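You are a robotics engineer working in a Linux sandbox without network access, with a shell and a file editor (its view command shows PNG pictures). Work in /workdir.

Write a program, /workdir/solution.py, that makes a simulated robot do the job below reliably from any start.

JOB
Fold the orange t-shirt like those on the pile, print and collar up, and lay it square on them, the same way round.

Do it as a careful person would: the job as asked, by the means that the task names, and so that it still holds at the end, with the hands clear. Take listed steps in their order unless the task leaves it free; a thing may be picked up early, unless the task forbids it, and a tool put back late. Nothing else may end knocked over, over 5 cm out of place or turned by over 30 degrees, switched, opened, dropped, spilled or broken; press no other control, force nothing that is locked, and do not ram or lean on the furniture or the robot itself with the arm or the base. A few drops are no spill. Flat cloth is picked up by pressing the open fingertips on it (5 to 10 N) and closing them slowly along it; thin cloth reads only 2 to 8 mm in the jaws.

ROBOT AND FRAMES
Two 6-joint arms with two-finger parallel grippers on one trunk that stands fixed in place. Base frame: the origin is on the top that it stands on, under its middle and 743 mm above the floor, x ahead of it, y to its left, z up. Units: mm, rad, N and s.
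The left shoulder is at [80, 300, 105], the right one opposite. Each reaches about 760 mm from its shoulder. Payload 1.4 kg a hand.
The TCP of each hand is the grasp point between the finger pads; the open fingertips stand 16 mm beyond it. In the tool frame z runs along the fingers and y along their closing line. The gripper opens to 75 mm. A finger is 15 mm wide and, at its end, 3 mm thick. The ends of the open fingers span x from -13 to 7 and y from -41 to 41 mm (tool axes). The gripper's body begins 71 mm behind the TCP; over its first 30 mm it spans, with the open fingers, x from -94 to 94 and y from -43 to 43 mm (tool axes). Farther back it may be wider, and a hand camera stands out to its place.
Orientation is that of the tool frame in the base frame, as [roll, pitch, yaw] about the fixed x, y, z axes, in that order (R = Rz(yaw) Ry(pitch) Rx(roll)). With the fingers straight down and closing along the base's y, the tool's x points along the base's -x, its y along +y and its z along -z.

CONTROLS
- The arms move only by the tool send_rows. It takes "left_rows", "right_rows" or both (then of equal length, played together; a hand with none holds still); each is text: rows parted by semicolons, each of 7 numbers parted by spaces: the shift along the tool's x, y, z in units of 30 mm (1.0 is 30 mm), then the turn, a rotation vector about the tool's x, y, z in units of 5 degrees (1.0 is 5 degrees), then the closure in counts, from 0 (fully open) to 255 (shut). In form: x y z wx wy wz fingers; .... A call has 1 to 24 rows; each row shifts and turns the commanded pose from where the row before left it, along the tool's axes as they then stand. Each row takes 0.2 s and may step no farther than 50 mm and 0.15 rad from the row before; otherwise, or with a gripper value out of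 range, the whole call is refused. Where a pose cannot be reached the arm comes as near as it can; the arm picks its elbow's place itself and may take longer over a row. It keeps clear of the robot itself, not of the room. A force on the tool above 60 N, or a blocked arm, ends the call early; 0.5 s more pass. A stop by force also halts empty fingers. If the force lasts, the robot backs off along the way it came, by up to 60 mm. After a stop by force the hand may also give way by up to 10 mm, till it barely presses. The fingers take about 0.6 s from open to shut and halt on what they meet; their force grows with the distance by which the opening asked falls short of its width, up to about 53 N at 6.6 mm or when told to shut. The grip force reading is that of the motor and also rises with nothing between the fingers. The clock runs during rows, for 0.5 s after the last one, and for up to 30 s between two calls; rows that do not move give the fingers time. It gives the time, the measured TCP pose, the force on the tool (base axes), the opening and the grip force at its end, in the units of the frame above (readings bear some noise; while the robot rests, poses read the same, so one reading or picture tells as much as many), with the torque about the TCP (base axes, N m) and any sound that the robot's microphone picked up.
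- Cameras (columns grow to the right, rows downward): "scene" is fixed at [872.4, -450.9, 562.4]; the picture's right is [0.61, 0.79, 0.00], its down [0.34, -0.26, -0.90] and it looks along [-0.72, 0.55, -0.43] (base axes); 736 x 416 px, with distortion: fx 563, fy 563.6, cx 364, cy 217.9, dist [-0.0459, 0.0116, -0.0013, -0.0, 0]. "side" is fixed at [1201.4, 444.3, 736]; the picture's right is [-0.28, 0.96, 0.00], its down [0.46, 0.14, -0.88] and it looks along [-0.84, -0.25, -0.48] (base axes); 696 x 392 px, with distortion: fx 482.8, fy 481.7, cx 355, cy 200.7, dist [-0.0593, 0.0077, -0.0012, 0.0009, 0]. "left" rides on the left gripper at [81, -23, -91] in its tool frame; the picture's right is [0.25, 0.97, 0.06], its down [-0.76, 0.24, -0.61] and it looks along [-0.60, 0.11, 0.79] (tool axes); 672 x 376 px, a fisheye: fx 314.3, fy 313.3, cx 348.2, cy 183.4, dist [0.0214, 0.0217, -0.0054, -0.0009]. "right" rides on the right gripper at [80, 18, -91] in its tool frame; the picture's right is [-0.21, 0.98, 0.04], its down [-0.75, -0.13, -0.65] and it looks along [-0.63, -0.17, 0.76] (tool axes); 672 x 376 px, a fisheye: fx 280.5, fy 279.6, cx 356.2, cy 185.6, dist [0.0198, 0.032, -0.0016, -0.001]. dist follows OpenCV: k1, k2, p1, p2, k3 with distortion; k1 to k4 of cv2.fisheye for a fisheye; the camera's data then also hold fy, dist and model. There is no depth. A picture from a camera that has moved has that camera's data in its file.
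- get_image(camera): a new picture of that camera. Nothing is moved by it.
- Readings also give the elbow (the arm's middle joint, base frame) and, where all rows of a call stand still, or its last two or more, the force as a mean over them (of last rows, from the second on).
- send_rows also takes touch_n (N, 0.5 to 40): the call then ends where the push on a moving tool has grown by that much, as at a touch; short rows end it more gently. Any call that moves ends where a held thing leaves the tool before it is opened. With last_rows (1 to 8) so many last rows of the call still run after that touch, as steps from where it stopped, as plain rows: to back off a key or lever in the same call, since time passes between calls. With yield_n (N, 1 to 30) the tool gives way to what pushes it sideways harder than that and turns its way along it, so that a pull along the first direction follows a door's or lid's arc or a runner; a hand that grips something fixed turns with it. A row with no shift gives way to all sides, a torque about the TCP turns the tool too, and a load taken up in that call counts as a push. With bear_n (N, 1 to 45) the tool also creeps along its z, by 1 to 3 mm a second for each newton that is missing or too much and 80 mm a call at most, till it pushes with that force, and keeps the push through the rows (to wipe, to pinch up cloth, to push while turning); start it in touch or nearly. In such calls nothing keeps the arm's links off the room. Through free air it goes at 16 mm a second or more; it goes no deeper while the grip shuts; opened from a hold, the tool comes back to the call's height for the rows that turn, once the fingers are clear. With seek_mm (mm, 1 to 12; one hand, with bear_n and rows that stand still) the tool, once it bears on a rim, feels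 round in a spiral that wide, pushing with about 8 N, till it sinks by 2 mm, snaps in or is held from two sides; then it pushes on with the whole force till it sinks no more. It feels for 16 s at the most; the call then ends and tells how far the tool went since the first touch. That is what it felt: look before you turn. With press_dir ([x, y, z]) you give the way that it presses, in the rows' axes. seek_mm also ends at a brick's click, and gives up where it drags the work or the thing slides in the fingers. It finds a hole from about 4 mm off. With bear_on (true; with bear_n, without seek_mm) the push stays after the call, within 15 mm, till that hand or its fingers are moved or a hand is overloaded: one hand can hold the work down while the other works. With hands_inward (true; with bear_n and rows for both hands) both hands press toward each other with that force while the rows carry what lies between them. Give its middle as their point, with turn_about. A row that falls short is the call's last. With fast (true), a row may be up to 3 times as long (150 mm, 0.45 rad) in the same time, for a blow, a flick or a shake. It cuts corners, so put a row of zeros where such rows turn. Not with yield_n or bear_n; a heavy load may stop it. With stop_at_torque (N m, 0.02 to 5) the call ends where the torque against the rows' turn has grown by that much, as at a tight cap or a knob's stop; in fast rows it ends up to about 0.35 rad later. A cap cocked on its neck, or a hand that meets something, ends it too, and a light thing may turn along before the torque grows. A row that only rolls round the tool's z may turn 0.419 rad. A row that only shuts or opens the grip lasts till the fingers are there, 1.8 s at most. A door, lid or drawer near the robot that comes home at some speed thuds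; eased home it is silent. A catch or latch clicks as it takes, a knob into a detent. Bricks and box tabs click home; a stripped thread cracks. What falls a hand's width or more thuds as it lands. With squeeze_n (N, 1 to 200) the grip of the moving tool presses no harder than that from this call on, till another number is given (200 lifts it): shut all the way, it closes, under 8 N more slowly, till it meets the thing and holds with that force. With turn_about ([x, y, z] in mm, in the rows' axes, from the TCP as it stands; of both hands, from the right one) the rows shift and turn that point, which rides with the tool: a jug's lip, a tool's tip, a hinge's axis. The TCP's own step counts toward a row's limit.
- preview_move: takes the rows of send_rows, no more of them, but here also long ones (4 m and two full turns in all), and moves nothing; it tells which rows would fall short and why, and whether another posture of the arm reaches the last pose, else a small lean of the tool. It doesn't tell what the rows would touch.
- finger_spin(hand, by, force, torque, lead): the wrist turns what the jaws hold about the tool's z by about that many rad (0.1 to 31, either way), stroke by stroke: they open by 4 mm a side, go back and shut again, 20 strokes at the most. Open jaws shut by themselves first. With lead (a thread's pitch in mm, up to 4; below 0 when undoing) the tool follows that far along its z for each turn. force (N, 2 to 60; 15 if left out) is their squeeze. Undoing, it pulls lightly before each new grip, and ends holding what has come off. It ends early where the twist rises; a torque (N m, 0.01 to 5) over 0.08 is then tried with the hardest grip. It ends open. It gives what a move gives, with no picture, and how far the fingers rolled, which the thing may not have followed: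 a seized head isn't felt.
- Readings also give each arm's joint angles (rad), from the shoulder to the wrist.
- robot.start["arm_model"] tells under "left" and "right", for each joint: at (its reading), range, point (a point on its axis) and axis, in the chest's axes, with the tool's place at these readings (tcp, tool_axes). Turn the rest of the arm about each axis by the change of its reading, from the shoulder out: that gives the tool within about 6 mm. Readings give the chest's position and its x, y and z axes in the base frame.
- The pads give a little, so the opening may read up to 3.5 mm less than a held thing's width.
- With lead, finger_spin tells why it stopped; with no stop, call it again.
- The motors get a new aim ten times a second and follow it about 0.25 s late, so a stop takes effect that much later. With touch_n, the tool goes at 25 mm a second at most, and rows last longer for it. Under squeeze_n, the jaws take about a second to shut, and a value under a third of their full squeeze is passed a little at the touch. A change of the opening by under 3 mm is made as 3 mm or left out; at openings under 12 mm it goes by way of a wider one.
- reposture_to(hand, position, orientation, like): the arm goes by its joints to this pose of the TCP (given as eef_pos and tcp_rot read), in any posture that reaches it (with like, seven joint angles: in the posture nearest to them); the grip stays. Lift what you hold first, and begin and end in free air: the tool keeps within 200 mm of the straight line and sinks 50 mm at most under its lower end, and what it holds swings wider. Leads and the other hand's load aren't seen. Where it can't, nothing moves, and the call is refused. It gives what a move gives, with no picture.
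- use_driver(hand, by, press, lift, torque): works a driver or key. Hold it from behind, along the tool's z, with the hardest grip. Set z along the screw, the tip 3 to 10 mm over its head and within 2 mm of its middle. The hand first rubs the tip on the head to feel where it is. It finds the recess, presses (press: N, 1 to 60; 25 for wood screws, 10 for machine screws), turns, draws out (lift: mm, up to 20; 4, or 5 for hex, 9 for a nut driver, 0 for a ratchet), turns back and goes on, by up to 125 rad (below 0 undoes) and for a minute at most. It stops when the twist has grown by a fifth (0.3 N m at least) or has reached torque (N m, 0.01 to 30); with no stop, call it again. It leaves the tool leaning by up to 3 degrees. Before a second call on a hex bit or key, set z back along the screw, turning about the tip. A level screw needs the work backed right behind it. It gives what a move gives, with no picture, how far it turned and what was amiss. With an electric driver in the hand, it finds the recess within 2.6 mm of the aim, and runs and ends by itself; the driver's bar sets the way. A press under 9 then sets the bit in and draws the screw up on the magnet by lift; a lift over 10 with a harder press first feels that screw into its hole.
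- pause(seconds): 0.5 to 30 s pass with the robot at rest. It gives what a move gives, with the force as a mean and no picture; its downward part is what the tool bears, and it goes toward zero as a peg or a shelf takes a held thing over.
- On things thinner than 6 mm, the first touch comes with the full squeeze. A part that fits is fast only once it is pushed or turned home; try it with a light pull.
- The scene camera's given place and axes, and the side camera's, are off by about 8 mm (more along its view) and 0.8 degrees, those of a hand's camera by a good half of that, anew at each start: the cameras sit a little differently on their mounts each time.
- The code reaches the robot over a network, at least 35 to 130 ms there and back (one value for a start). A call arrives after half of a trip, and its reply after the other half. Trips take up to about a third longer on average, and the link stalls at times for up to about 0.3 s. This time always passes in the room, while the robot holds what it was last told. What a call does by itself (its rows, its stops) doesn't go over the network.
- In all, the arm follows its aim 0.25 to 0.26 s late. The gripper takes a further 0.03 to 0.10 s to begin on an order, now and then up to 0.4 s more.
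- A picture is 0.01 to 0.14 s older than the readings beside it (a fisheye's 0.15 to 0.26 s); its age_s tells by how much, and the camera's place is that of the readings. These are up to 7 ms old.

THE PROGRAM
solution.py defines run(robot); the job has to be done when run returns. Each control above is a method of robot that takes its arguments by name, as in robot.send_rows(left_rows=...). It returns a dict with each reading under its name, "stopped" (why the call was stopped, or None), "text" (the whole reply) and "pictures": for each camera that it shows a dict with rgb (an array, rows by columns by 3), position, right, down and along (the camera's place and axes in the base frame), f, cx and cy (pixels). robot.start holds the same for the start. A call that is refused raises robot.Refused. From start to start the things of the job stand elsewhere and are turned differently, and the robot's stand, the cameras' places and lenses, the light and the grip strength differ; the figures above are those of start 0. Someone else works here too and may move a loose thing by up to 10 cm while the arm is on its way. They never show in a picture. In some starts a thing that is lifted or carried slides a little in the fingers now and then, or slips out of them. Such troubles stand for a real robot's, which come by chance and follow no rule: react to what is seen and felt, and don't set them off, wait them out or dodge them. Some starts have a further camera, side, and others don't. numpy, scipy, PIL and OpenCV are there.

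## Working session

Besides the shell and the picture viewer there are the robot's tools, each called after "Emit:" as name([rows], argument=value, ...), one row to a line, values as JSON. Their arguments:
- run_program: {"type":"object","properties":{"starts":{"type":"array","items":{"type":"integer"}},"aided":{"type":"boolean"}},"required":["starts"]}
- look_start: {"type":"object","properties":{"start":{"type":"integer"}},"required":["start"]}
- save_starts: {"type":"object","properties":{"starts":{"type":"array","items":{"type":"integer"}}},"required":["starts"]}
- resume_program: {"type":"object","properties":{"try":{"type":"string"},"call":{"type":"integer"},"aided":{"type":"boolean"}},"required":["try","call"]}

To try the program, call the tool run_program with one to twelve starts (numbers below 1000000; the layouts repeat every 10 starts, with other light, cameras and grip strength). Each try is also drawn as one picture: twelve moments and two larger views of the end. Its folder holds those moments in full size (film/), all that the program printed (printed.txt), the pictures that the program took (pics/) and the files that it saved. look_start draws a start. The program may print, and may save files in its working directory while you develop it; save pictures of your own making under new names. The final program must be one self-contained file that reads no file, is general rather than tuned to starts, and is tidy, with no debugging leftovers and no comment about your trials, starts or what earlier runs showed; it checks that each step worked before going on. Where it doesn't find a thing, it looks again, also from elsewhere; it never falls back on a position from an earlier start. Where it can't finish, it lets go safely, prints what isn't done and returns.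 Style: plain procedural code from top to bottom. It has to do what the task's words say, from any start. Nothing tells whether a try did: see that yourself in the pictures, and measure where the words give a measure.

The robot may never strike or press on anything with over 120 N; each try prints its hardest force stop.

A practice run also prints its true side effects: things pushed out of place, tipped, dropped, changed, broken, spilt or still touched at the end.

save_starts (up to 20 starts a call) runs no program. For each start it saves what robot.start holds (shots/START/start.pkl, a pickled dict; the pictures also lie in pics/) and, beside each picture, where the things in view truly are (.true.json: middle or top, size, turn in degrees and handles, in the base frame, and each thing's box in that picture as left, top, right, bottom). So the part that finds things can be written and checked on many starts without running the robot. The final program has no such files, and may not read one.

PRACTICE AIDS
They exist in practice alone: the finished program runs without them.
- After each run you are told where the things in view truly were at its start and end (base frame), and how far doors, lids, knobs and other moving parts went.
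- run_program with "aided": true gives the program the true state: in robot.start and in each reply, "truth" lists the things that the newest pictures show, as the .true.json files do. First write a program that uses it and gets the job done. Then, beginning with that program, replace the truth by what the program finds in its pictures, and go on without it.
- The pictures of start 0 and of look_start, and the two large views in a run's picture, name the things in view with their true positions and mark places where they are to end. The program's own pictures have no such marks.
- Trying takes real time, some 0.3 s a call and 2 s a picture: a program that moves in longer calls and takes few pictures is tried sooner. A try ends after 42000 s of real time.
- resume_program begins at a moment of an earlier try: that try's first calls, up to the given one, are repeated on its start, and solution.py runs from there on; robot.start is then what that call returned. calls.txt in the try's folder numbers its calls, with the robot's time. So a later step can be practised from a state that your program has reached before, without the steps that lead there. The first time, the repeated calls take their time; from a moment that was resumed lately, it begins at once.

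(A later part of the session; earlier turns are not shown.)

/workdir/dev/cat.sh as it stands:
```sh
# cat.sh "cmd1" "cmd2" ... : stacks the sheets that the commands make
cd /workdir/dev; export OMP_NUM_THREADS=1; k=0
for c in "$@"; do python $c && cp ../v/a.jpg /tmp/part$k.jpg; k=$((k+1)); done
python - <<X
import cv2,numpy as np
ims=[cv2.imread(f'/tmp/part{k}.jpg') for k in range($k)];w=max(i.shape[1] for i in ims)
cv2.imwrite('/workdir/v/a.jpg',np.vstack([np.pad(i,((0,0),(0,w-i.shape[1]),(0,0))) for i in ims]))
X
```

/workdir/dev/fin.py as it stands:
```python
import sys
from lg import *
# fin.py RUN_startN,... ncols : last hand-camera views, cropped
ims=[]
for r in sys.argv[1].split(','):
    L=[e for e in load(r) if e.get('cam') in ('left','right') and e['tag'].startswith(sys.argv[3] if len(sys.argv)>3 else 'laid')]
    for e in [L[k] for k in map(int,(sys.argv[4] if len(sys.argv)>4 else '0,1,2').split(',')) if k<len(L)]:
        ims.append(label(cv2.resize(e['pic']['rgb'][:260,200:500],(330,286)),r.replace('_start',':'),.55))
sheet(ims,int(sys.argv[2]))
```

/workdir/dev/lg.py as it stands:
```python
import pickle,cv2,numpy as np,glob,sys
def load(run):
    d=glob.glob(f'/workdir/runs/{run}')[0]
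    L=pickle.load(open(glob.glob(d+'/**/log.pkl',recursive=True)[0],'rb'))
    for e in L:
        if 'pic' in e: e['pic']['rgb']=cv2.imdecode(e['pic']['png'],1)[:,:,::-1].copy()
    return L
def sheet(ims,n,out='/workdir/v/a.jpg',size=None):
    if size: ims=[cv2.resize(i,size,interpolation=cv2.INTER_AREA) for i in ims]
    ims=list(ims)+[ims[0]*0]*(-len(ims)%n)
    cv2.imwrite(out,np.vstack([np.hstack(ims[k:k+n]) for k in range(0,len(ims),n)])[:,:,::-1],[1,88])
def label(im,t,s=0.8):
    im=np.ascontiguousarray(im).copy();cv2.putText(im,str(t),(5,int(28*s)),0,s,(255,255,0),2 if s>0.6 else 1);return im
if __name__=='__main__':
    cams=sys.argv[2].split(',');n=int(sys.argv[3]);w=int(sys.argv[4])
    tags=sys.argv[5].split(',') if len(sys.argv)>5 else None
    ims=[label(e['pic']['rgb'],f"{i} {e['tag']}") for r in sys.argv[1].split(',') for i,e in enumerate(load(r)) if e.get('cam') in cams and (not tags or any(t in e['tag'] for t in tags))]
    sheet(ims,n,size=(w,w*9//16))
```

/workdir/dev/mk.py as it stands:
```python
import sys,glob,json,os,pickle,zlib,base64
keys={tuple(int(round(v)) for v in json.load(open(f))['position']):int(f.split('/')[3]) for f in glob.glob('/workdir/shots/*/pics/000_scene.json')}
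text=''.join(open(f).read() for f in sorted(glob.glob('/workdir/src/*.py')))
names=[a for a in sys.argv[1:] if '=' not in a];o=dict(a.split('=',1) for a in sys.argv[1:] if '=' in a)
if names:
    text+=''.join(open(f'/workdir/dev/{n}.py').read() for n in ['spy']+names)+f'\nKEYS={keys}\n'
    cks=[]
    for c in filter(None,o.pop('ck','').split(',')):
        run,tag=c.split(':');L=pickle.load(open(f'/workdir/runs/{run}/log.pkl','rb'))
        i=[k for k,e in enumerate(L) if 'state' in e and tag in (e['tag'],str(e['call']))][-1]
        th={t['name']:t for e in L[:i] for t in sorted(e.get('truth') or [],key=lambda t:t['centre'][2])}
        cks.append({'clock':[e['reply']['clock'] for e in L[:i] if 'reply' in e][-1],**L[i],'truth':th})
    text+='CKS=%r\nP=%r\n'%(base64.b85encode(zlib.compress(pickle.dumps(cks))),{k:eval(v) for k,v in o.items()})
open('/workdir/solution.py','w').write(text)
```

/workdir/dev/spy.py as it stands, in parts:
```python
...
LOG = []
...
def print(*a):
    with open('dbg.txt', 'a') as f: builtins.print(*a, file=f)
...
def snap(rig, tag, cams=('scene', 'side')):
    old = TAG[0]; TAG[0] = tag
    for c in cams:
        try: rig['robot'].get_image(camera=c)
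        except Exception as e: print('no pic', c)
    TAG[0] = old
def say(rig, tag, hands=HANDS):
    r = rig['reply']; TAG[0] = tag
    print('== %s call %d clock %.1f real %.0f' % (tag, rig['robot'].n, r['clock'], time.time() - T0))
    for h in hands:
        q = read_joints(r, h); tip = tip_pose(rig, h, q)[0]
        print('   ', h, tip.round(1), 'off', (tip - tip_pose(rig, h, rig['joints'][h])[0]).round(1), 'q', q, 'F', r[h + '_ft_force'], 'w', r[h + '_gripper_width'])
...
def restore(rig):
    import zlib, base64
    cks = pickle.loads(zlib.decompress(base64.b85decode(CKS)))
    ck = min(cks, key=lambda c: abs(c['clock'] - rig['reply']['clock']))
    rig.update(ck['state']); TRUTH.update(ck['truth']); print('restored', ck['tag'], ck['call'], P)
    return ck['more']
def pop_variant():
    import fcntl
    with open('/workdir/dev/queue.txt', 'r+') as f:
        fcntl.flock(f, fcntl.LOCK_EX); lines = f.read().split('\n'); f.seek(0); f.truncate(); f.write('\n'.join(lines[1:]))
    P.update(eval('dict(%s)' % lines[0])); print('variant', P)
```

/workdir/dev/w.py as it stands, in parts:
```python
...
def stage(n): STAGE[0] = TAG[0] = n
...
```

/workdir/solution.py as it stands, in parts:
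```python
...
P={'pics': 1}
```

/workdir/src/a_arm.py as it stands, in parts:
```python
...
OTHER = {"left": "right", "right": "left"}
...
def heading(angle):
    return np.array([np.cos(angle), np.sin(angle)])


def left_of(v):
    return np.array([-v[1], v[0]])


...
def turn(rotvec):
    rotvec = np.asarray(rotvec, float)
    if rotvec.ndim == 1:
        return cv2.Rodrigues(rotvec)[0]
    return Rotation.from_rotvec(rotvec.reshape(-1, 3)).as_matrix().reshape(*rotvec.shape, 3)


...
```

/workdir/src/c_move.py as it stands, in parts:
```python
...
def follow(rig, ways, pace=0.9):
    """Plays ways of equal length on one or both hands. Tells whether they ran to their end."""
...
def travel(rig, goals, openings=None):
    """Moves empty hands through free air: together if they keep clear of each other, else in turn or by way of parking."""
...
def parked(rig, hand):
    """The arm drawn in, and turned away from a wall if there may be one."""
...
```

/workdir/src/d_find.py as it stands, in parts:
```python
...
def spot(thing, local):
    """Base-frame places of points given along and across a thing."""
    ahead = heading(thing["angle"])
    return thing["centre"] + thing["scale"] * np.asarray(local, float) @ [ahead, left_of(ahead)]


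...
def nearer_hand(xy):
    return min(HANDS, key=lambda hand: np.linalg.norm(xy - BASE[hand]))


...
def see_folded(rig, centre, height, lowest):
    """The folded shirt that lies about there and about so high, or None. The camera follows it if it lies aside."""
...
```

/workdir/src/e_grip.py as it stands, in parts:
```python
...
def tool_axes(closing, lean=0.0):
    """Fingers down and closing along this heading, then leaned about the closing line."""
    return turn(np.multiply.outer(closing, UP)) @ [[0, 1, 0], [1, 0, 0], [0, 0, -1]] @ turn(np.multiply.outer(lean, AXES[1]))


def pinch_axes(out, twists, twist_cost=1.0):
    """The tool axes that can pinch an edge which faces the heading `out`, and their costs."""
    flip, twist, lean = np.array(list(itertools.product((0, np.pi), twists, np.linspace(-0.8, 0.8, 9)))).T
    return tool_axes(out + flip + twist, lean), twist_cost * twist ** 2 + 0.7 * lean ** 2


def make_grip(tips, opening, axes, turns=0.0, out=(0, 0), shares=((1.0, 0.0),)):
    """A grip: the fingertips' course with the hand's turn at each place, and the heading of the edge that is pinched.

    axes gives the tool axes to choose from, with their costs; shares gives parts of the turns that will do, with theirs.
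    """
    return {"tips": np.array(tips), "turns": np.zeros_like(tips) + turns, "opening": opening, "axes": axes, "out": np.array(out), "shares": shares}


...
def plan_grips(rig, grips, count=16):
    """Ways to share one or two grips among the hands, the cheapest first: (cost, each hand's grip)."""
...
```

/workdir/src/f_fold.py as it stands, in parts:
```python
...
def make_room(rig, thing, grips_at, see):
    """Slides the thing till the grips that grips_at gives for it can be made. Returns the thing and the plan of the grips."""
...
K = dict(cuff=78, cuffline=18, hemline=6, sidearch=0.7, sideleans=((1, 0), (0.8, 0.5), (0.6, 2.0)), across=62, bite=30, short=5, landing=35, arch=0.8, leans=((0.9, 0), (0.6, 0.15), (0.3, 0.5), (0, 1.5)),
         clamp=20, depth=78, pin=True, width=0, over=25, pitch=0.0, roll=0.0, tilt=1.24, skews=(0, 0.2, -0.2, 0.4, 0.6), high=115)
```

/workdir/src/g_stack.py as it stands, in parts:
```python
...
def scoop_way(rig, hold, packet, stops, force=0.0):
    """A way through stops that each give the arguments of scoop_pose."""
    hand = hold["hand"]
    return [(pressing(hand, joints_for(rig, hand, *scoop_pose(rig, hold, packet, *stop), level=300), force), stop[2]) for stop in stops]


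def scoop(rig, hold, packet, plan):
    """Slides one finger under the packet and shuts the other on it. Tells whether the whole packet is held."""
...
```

Emit:
resume_program(try="038_start18", call=243, aided=true)

```text
start 18: the program ran to its end; ended at 373 s after 37 calls; force stops 0; side effects: none; picture: runs/043_start18/film.png
truly, at the start (base frame, mm): orange club t-shirt middle [321.0, 184.0, -6.0], its own corners (two of the hem, then the upper outer ends) [[575.0, 197.0, -6.0], [409.0, -55.0, -6.0], [109.0, 47.0, -5.0], [363.0, 432.0, -5.0]], the middle of its top edge [170.0, 283.0, -6.0], 100% lying open; folded club t-shirt middle [587.0, 413.0, 33.0]; folded club t-shirt middle [583.0, 410.0, 14.0]; shirt board middle [583.0, 411.0, -2.0], turned 81.0 degrees; shirt basket middle [332.0, 605.0, 25.0], turned 64.0 degrees
truly, at the end (base frame, mm): orange club t-shirt middle [587.0, 411.0, 59.0], its own corners (two of the hem, then the upper outer ends) [[499.0, 344.0, 42.0], [528.0, 410.0, 44.0], [487.0, 497.0, 36.0], [631.0, 420.0, 52.0]], the middle of its top edge [527.0, 417.0, 63.0], 26% lying open; folded club t-shirt middle [587.0, 413.0, 33.0]; folded club t-shirt middle [583.0, 410.0, 13.0]; shirt board middle [583.0, 411.0, -2.0], turned 81.0 degrees; shirt basket middle [332.0, 605.0, 25.0], turned 64.0 degrees
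```

```bash
cd /workdir/dev && bash -f cat.sh "crop.py 041:18 x* 6 320 scene 190" "crop.py 042:21 x* 6 320 scene 190" "crop.py 043:18 x* 6 320 scene 190" "fin.py 041_start18,042_start21,043_start18 6 laid 0,2"; for r in 041_start18 042_start21 043_start18; do grep -v '^==' ../runs/$r/dbg.txt | sed -n '3,4p;6p;8p' | cut -c1-150; tail -2 ../runs/$r/dbg.txt; done
```

```text
cost 2.9820737544269162
    left [394.7 126.1   4.4] off [-5.4 -6.6 27.9] q [-0.14  0.67  1.61  1.04  0.57 -1.09] F [-1.9, 2.6, 9.2] w 6.2
    4 [([422.0, 118.0, 72.0], 172.0), ([587.0, 413.0, 33.0], 44.0), ([583.0, 410.0, 14.0], 24.0)]
    6 [([741.0, 422.0, 160.0], 250.0), ([587.0, 413.0, 33.0], 44.0), ([583.0, 410.0, 14.0], 24.0)]
== laid seen call 37 clock 374.3 real 198
    (581,434) 177 scale 1.0 size [185.92 186.38] top 87.36 peak 93.31 beyond 12.56 print 1656.0
cost 3.1944444870366877
    left [343.4 323.3 -10.4] off [-2.5 -0.2 11.5] q [ 0.24  0.21  2.06  0.83  0.06 -0.91] F [-2.5, 1.0, 8.3] w 3.8
    4 [([378.0, 313.0, 77.0], 191.0), ([428.0, 577.0, 35.0], 46.0), ([425.0, 574.0, 16.0], 26.0)]
    6 [([551.0, 567.0, 151.0], 266.0), ([428.0, 577.0, 35.0], 46.0), ([425.0, 574.0, 16.0], 26.0)]
== laid seen call 37 clock 363.5 real 173
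    (415,580) 178 scale 1.0 size [198.13 180.36] top 82.19 peak 96.86 beyond 20.85 print 1525.5
cost 37.199875254240936
    left [512.6  59.9   5.7] off [20.1 -1.8 27.2] q [-0.59  1.06  0.66  1.37 -0.01  1.52] F [1.8, -0.3, 7.4] w 3.8
    4 [([485.0, 65.0, 82.0], 176.0), ([587.0, 413.0, 33.0], 44.0), ([583.0, 410.0, 14.0], 24.0)]
    6 [([464.0, 424.0, 146.0], 249.0), ([587.0, 413.0, 33.0], 44.0), ([583.0, 410.0, 14.0], 24.0)]
== laid seen call 37 clock 372.9 real 196
    (585,411) 162 scale 1.0 size [199.11 161.13] top 88.38 peak 98.43 beyond 28.59 print 2117.25
```

View /workdir/v/a.jpg

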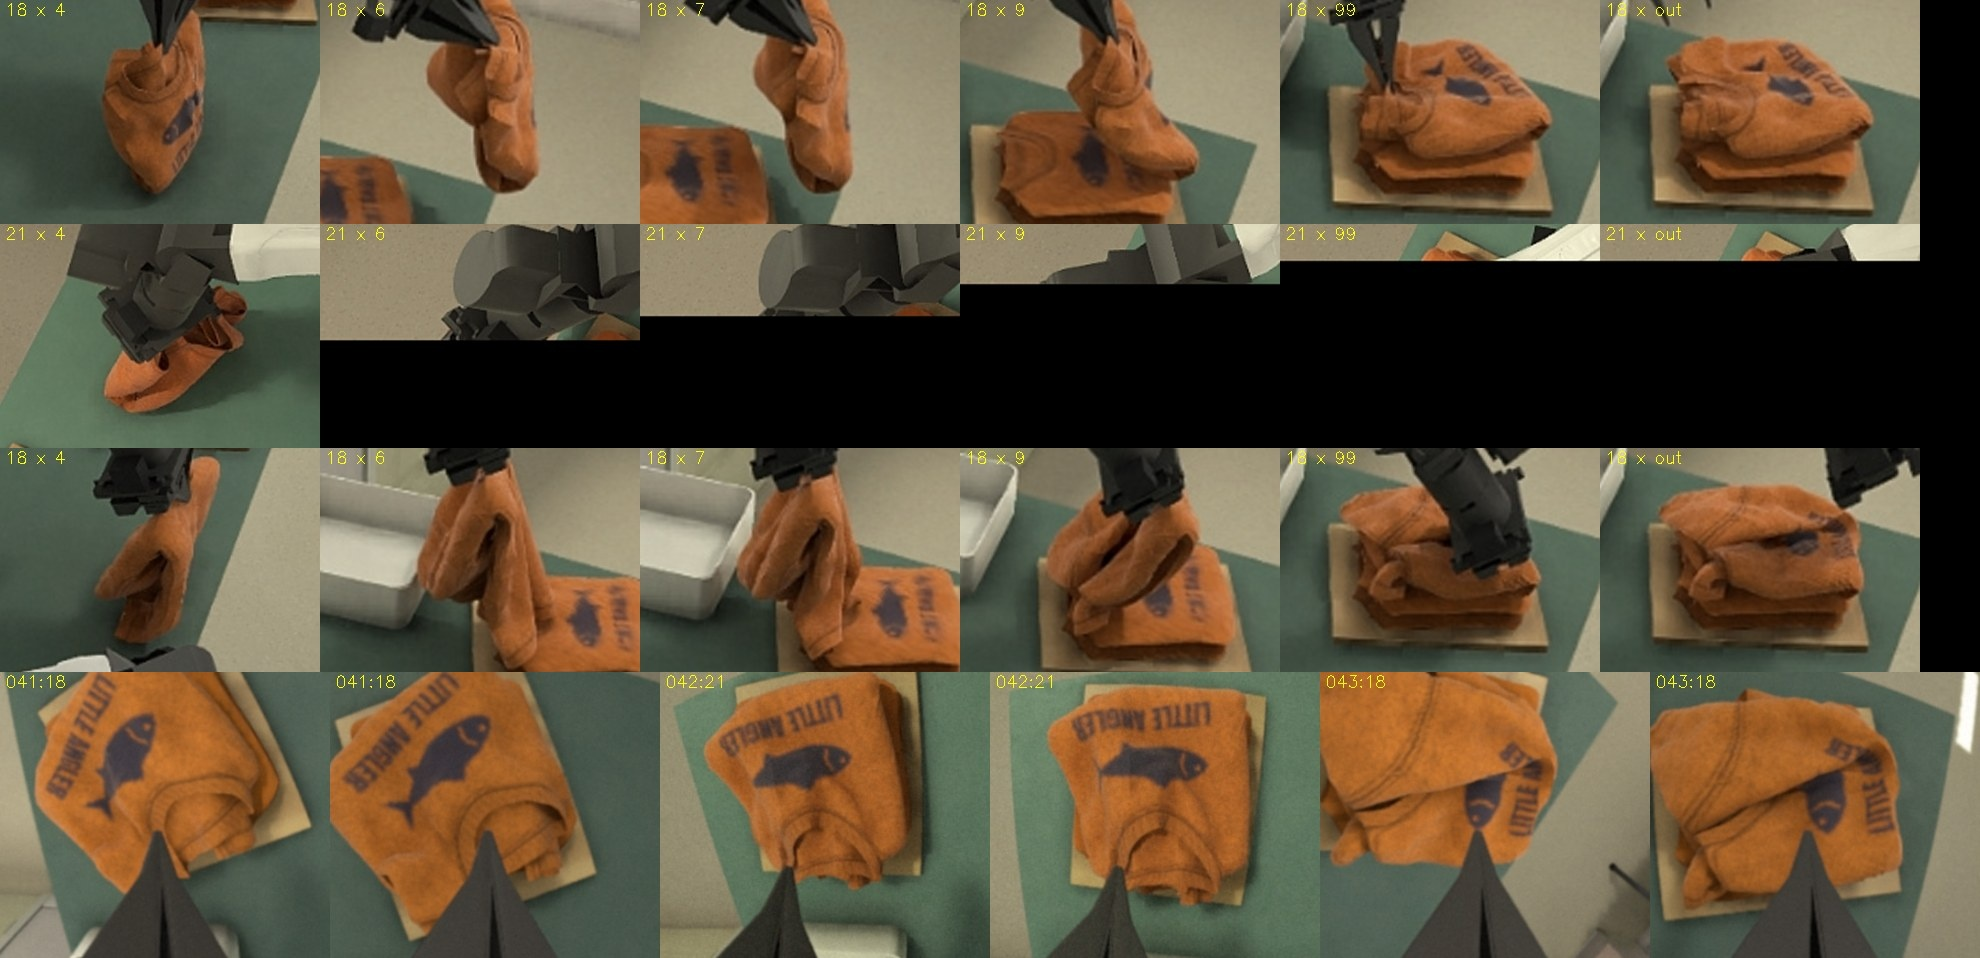

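```bash
cd /workdir/dev && cat > e15.py <<'E'

def scoop_pose(rig, hold, packet, back, height, opening, tilt=None):
    out = packet["angle"]
    R = turn(np.r_[left_of(heading(out)), 0] * (K["tilt"] if tilt is None else tilt)) @ tool_axes(out + hold["flip"])
    lower = np.r_[spot(packet, hold["at"]) + back * heading(out), rig["table"] + 3 + height]
    return lower + R[:, 1] * np.sign(R[2, 1]) * opening / 2, R
def scoop_grips(rig, hold, packet):
    poses = [scoop_pose(rig, hold, packet, *stop) for stop in ((K["depth"] + 25, 20, 75), (40, 20, 75), (0, 20, 75), (0, 80, 0))]
    under = make_grip([tip for tip, _ in poses], 75, (poses[0][1][None], np.zeros(1)))
    at = np.r_[spot(packet, (25 - packet["size"][0] / 2, 0)), rig["table"] + 16]
    return [{**under, "hand": hold["hand"]}, make_grip([at], 70, pinch_axes(packet["angle"] + np.pi / 2, (-0.5, 0, 0.5)))][:1 + K["pin"]]
def facts(tag):
    print('   ', tag, [(t['centre'], t.get('top_z')) for t in (LOG[-1].get('truth') or []) if 't-shirt' in t['name']])
K.update(carry=1.0, depth=80)
def main(rig):
    packet = restore(rig)['packet']; pop_variant(); K.update(P); rig['unsettled'] = set()
    pile = rig['pile']; hand = nearer_hand(pile['centre']); top = pile['top'] - 4; cams = [hand, 'side', 'scene']
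    holds = [{'hand': hand, 'flip': f, 'at': np.array([packet['size'][0] / 2 - K['depth'], 0])} for f in (0, np.pi)]
    hold = max(holds, key=lambda h: scoop_pose(rig, h, pile, 0, 0, 0)[1][2, 0])
    if P.get('stay'): plan = plan_grips(rig, scoop_grips(rig, hold, packet))[0][1]
    else: packet, plan = make_room(rig, packet, lambda placed: scoop_grips(rig, hold, placed), see_packet)
    scoop(rig, hold, packet, plan)
    travel(rig, {OTHER[hand]: parked(rig, OTHER[hand])})
    c = K['carry']; ell = packet['size'][0] - K['depth'] - 15
    def go(tag, thing, stops, pace=0.7):
        follow(rig, {hand: scoop_way(rig, hold, thing, stops)}, pace); say(rig, tag, [hand]); snap(rig, 'x ' + tag, cams); facts(tag)
    go('lift', packet, [(0, 60, 0, (c + 1.24) / 2), (0, 100, 0, c), (0, top + ell + 45, 0, c)])
    go('over', pile, [(-ell - 10, top + ell + 45, 0, c)])
    go('touch', pile, [(-ell, top + ell + 15, 0, c), (-0.65 * ell, top + 0.92 * ell, 0, c)], 0.5)
    go('down', pile, [(-0.3 * ell, top + 0.7 * ell, 0, c), (-0.08 * ell, top + 0.4 * ell, 0, (c + 1.1) / 2), (0, top + 12, 0, 1.1)], 0.5)
    go('out', pile, [(0, top + 8, 25, 1.1), (0, top + 5, 45, 1.1), (20, top + 4, 50, 1.1), (45, top + 4, 50, 1.1), (70, top + 8, 50, 1.05), (100, top + 16, 50, 1.0), (110, top + 90, 50, 0.8)])
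    stage('laid')
    see_folded(rig, rig["pile"]["centre"], rig["pile"]["top"] + 28, rig["pile"]["top"] + 3)
E
printf '\n\n' > queue.txt; python mk.py w e15 ck=038_start18:haul,037_start21:haul,036_start24:haul,034_start28:haul
```

```text
(no output)
```

Emit:
resume_program(try="038_start18", call=243, aided=true)

```text
start 18: the program ran to its end; ended at 414 s after 60 calls; force stops 0; side effects: none; picture: runs/044_start18/film.png
truly, at the start (base frame, mm): orange club t-shirt middle [321.0, 184.0, -6.0], its own corners (two of the hem, then the upper outer ends) [[575.0, 197.0, -6.0], [409.0, -55.0, -6.0], [109.0, 47.0, -5.0], [363.0, 432.0, -5.0]], the middle of its top edge [170.0, 283.0, -6.0], 100% lying open; folded club t-shirt middle [587.0, 413.0, 33.0]; folded club t-shirt middle [583.0, 410.0, 14.0]; shirt board middle [583.0, 411.0, -2.0], turned 81.0 degrees; shirt basket middle [332.0, 605.0, 25.0], turned 64.0 degrees
truly, at the end (base frame, mm): orange club t-shirt middle [628.0, 406.0, 56.0], its own corners (two of the hem, then the upper outer ends) [[532.0, 386.0, 57.0], [533.0, 460.0, 58.0], [595.0, 420.0, 51.0], [665.0, 411.0, 54.0]], the middle of its top edge [537.0, 395.0, 66.0], 27% lying open; folded club t-shirt middle [586.0, 413.0, 32.0]; folded club t-shirt middle [583.0, 410.0, 13.0]; shirt board middle [583.0, 411.0, -2.0], turned 81.0 degrees; shirt basket middle [332.0, 605.0, 25.0], turned 64.0 degrees
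```

```bash
cd /workdir/dev && bash -f cat.sh "crop.py 044:18 scooped,x* 6 320 scene 190" "crop.py 044:18 scooped,x* 6 320 left 190" "fin.py 044_start18 6 laid 0,1,2"; grep -v ' off ' ../runs/044_start18/dbg.txt | cut -c1-130
```

```text
restored haul 34 {}
variant {}
best place 1.3 (210,-208) 89 sc
choose 585.2 limit 1.6 None
choose 0.1 limit 4.0 ([np.float64(0.1)], {'left': (array([451.,  91.]), array([0.92, 0.38, 0.  ]), array([ 0.15, -0.36, -0.92]))})
slide None
== slid seen call 18 clock 371.2 real 112
    (218,-203) 82 scale 1.0 size [198.76 184.97] top 24.54 peak 35.42 beyond 8.86 print 2835.0
best place 0.8 (218,-163) 82 sc
choose 1.2 limit 2.1 ([np.float64(1.2)], {'left': (array([233., -93.]), array([-0.04, -0.32,  0.95]), array([-0.13, -0.94, -0.32])
CHECKPOINT scoop 20
== scooped call 26 clock 388.6 real 197
== lift call 31 clock 392.6 real 257
    lift [([219.0, -192.0, 126.0], 207.0)]
== over call 36 clock 399.1 real 357
    over [([695.0, 393.0, 130.0], 213.0), ([587.0, 413.0, 33.0], 44.0), ([583.0, 410.0, 14.0], 24.0)]
== touch call 40 clock 400.8 real 395
    touch [([662.0, 399.0, 79.0], 154.0), ([586.0, 413.0, 33.0], 44.0), ([583.0, 410.0, 14.0], 24.0)]
== down call 44 clock 402.8 real 453
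    down [([624.0, 407.0, 58.0], 83.0), ([585.0, 413.0, 33.0], 43.0), ([583.0, 410.0, 14.0], 23.0)]
== out call 48 clock 405.5 real 494
    out [([628.0, 406.0, 56.0], 78.0), ([586.0, 413.0, 32.0], 43.0), ([583.0, 410.0, 13.0], 23.0)]
== laid seen call 60 clock 414.2 real 507
    (613,411) 178 scale 1.0 size [191.08 174.91] top 87.26 peak 95.98 beyond 21.25 print 2542.5
```

View /workdir/v/a.jpg

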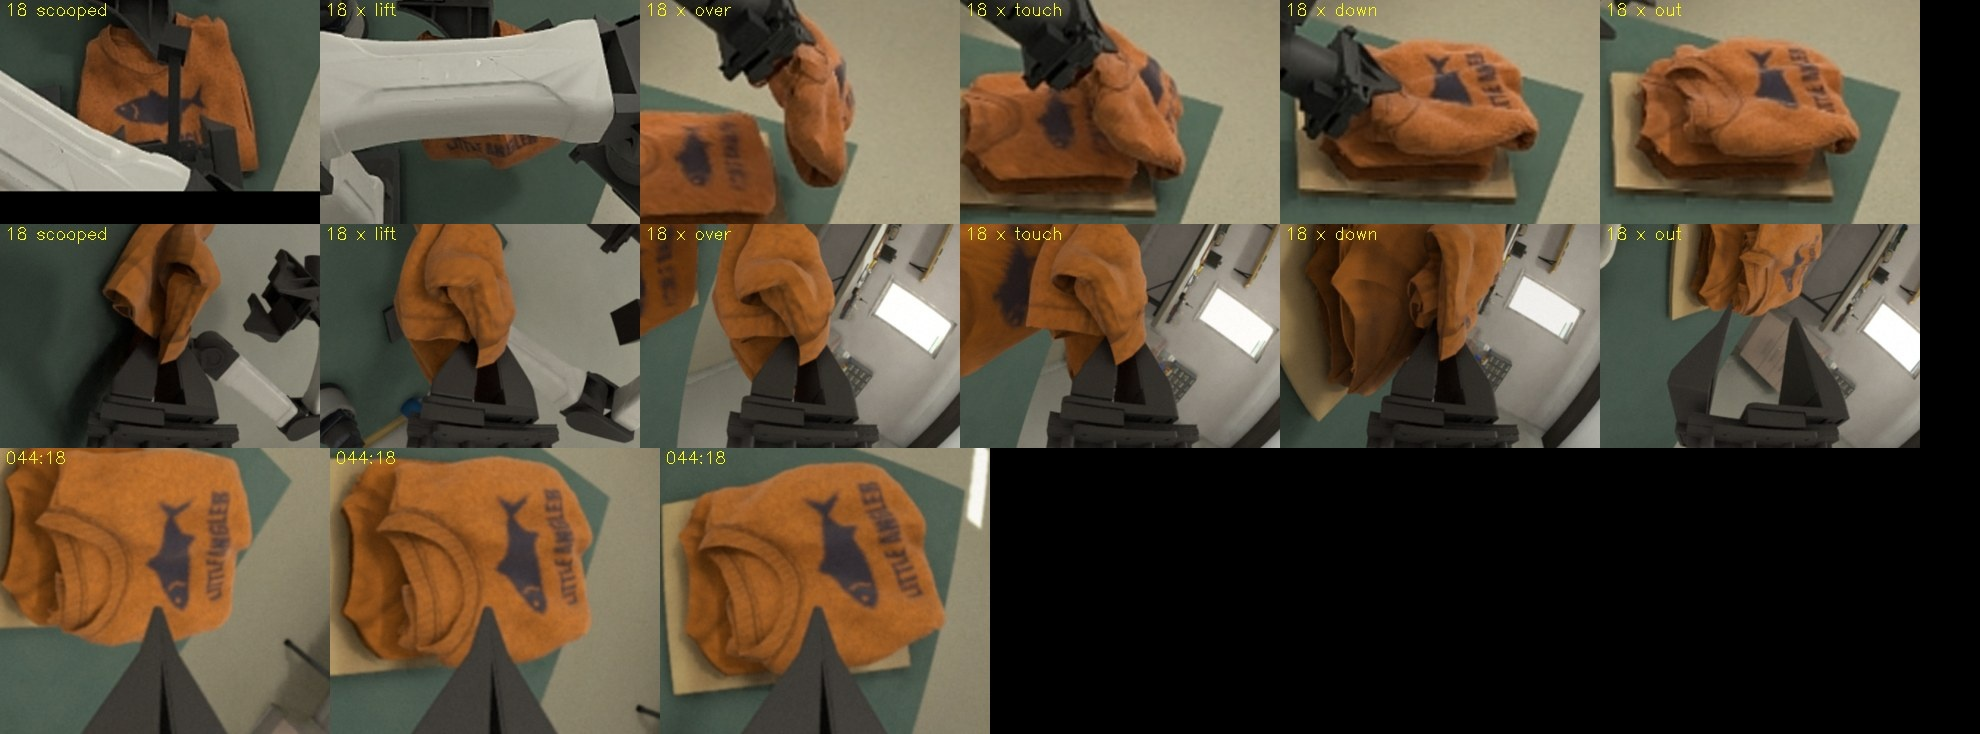

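```bash
cd /workdir/dev && cat L.sh; for s in 7; do grep -A28 'CHECKPOINT strip' ../runs/020_start$s/dbg.txt | cut -c1-260; done; python maps.py 020:2,8 7 270 flat,slid,fold h=0
```

```text
# L.sh RUN START [from-pattern] [lines]
sed -n "/${3:-variant}/,\$p" /workdir/runs/$1_start$2/dbg.txt | grep -v "None \['stops so far" | sed 's/array//g;s/np.float64//g;s/out of reach, approached as far as the arm can//g;s/  */ /g;s/\. / /g;s/(\[/[/g;s/\])/]/g' | cut -c1-${W:-220} | head -${4:-40}
CHECKPOINT strip 186
best place 3.5 (339,142) -23 sc
choose 18.7 limit 3.8 None
choose 0.0 limit 4.0 ([np.float64(0.0)], {'right': (array([ 243., -115.]), array([0.38, 0.92, 0.  ]), array([ 0.18, -0.08, -0.98])), 'left': (array([356.,  80.]), array([1., 0., 0.]), array([ 0.,  0., -1.]))})
slide None
== slid seen call 206 clock 289.2 real 801
    (340,143) -21 scale 1.01 covered 0.97
    edges [[-95, -97, -95, -93, -89], [91, 97, 95, 93, 89]]
best place 2.1 (300,63) -21 sca
choose 2.4 limit 3.4 ([np.float64(2.4)], {'right': (array([468.,  27.]), array([-0.93,  0.36,  0.  ]), array([ 0.26,  0.67, -0.7 ])), 'left': (array([511., 145.]), array([ 0.93, -0.36,  0.  ]), array([-0.07, -0.19, -0.98]))})
== pinch False call 211 clock 306.7 real 855
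    right [473.5  25.5   2. ] off [31.6 22.  44.1] q [ 0.54  0.59  1.68  0.18 -0.48 -0.48] F [1.2, -0.7, 8.4] w 0.3
    left [513.2 144.2  -7.4] off [14.3 -4.5 24.2] q [-0.35  0.86  1.02  1.22  0.21  1.58] F [1.3, -0.7, 9.9] w 1.8
== fold seen call 225 clock 322.3 real 886
    (341,142) -21 scale 1.01 covered 0.95
    edges [[-97, -99, -95, -93, -91], [93, 99, 97, 93, 91]]
best place 2.0 (301,62) -21 sca
choose 2.3 limit 2.3 ([np.float64(2.3)], {'right': (array([469.,  26.]), array([-0.93,  0.36,  0.  ]), array([ 0.26,  0.67, -0.7 ])), 'left': (array([513., 143.]), array([ 0.93, -0.36,  0.  ]), array([-0.07, -0.19, -0.98]))})
== pinch False call 230 clock 340.1 real 949
    right [475.7  24.4   1.2] off [33.  21.8 43.6] q [ 0.54  0.58  1.7   0.16 -0.47 -0.48] F [0.6, -0.3, 7.4] w 0.0
    left [516.1 143.3  -7.2] off [15.8 -4.2 24.2] q [-0.35  0.87  1.02  1.22  0.2   1.58] F [1.3, -1.8, 8.1] w 1.6
== fold seen call 244 clock 355.5 real 981
    (342,141) -21 scale 1.01 covered 0.96
    edges [[-97, -99, -95, -93, -91], [91, 99, 97, 95, 91]]
best place 2.0 (302,61) -21 sca
choose 3.0 limit 2.3 None
choose 0.0 limit 4.0 ([np.float64(0.0)], {'right': (array([418.,  58.]), array([0.92, 0.38, 0.  ]), array([ 0.,  0., -1.])), 'left': (array([268., 226.]), array([ 0.71, -0.71,  0.  ]), array([ 0.,  0., -1.]))})
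slide None
== slid seen call 264 clock 392.3 real 1078
```

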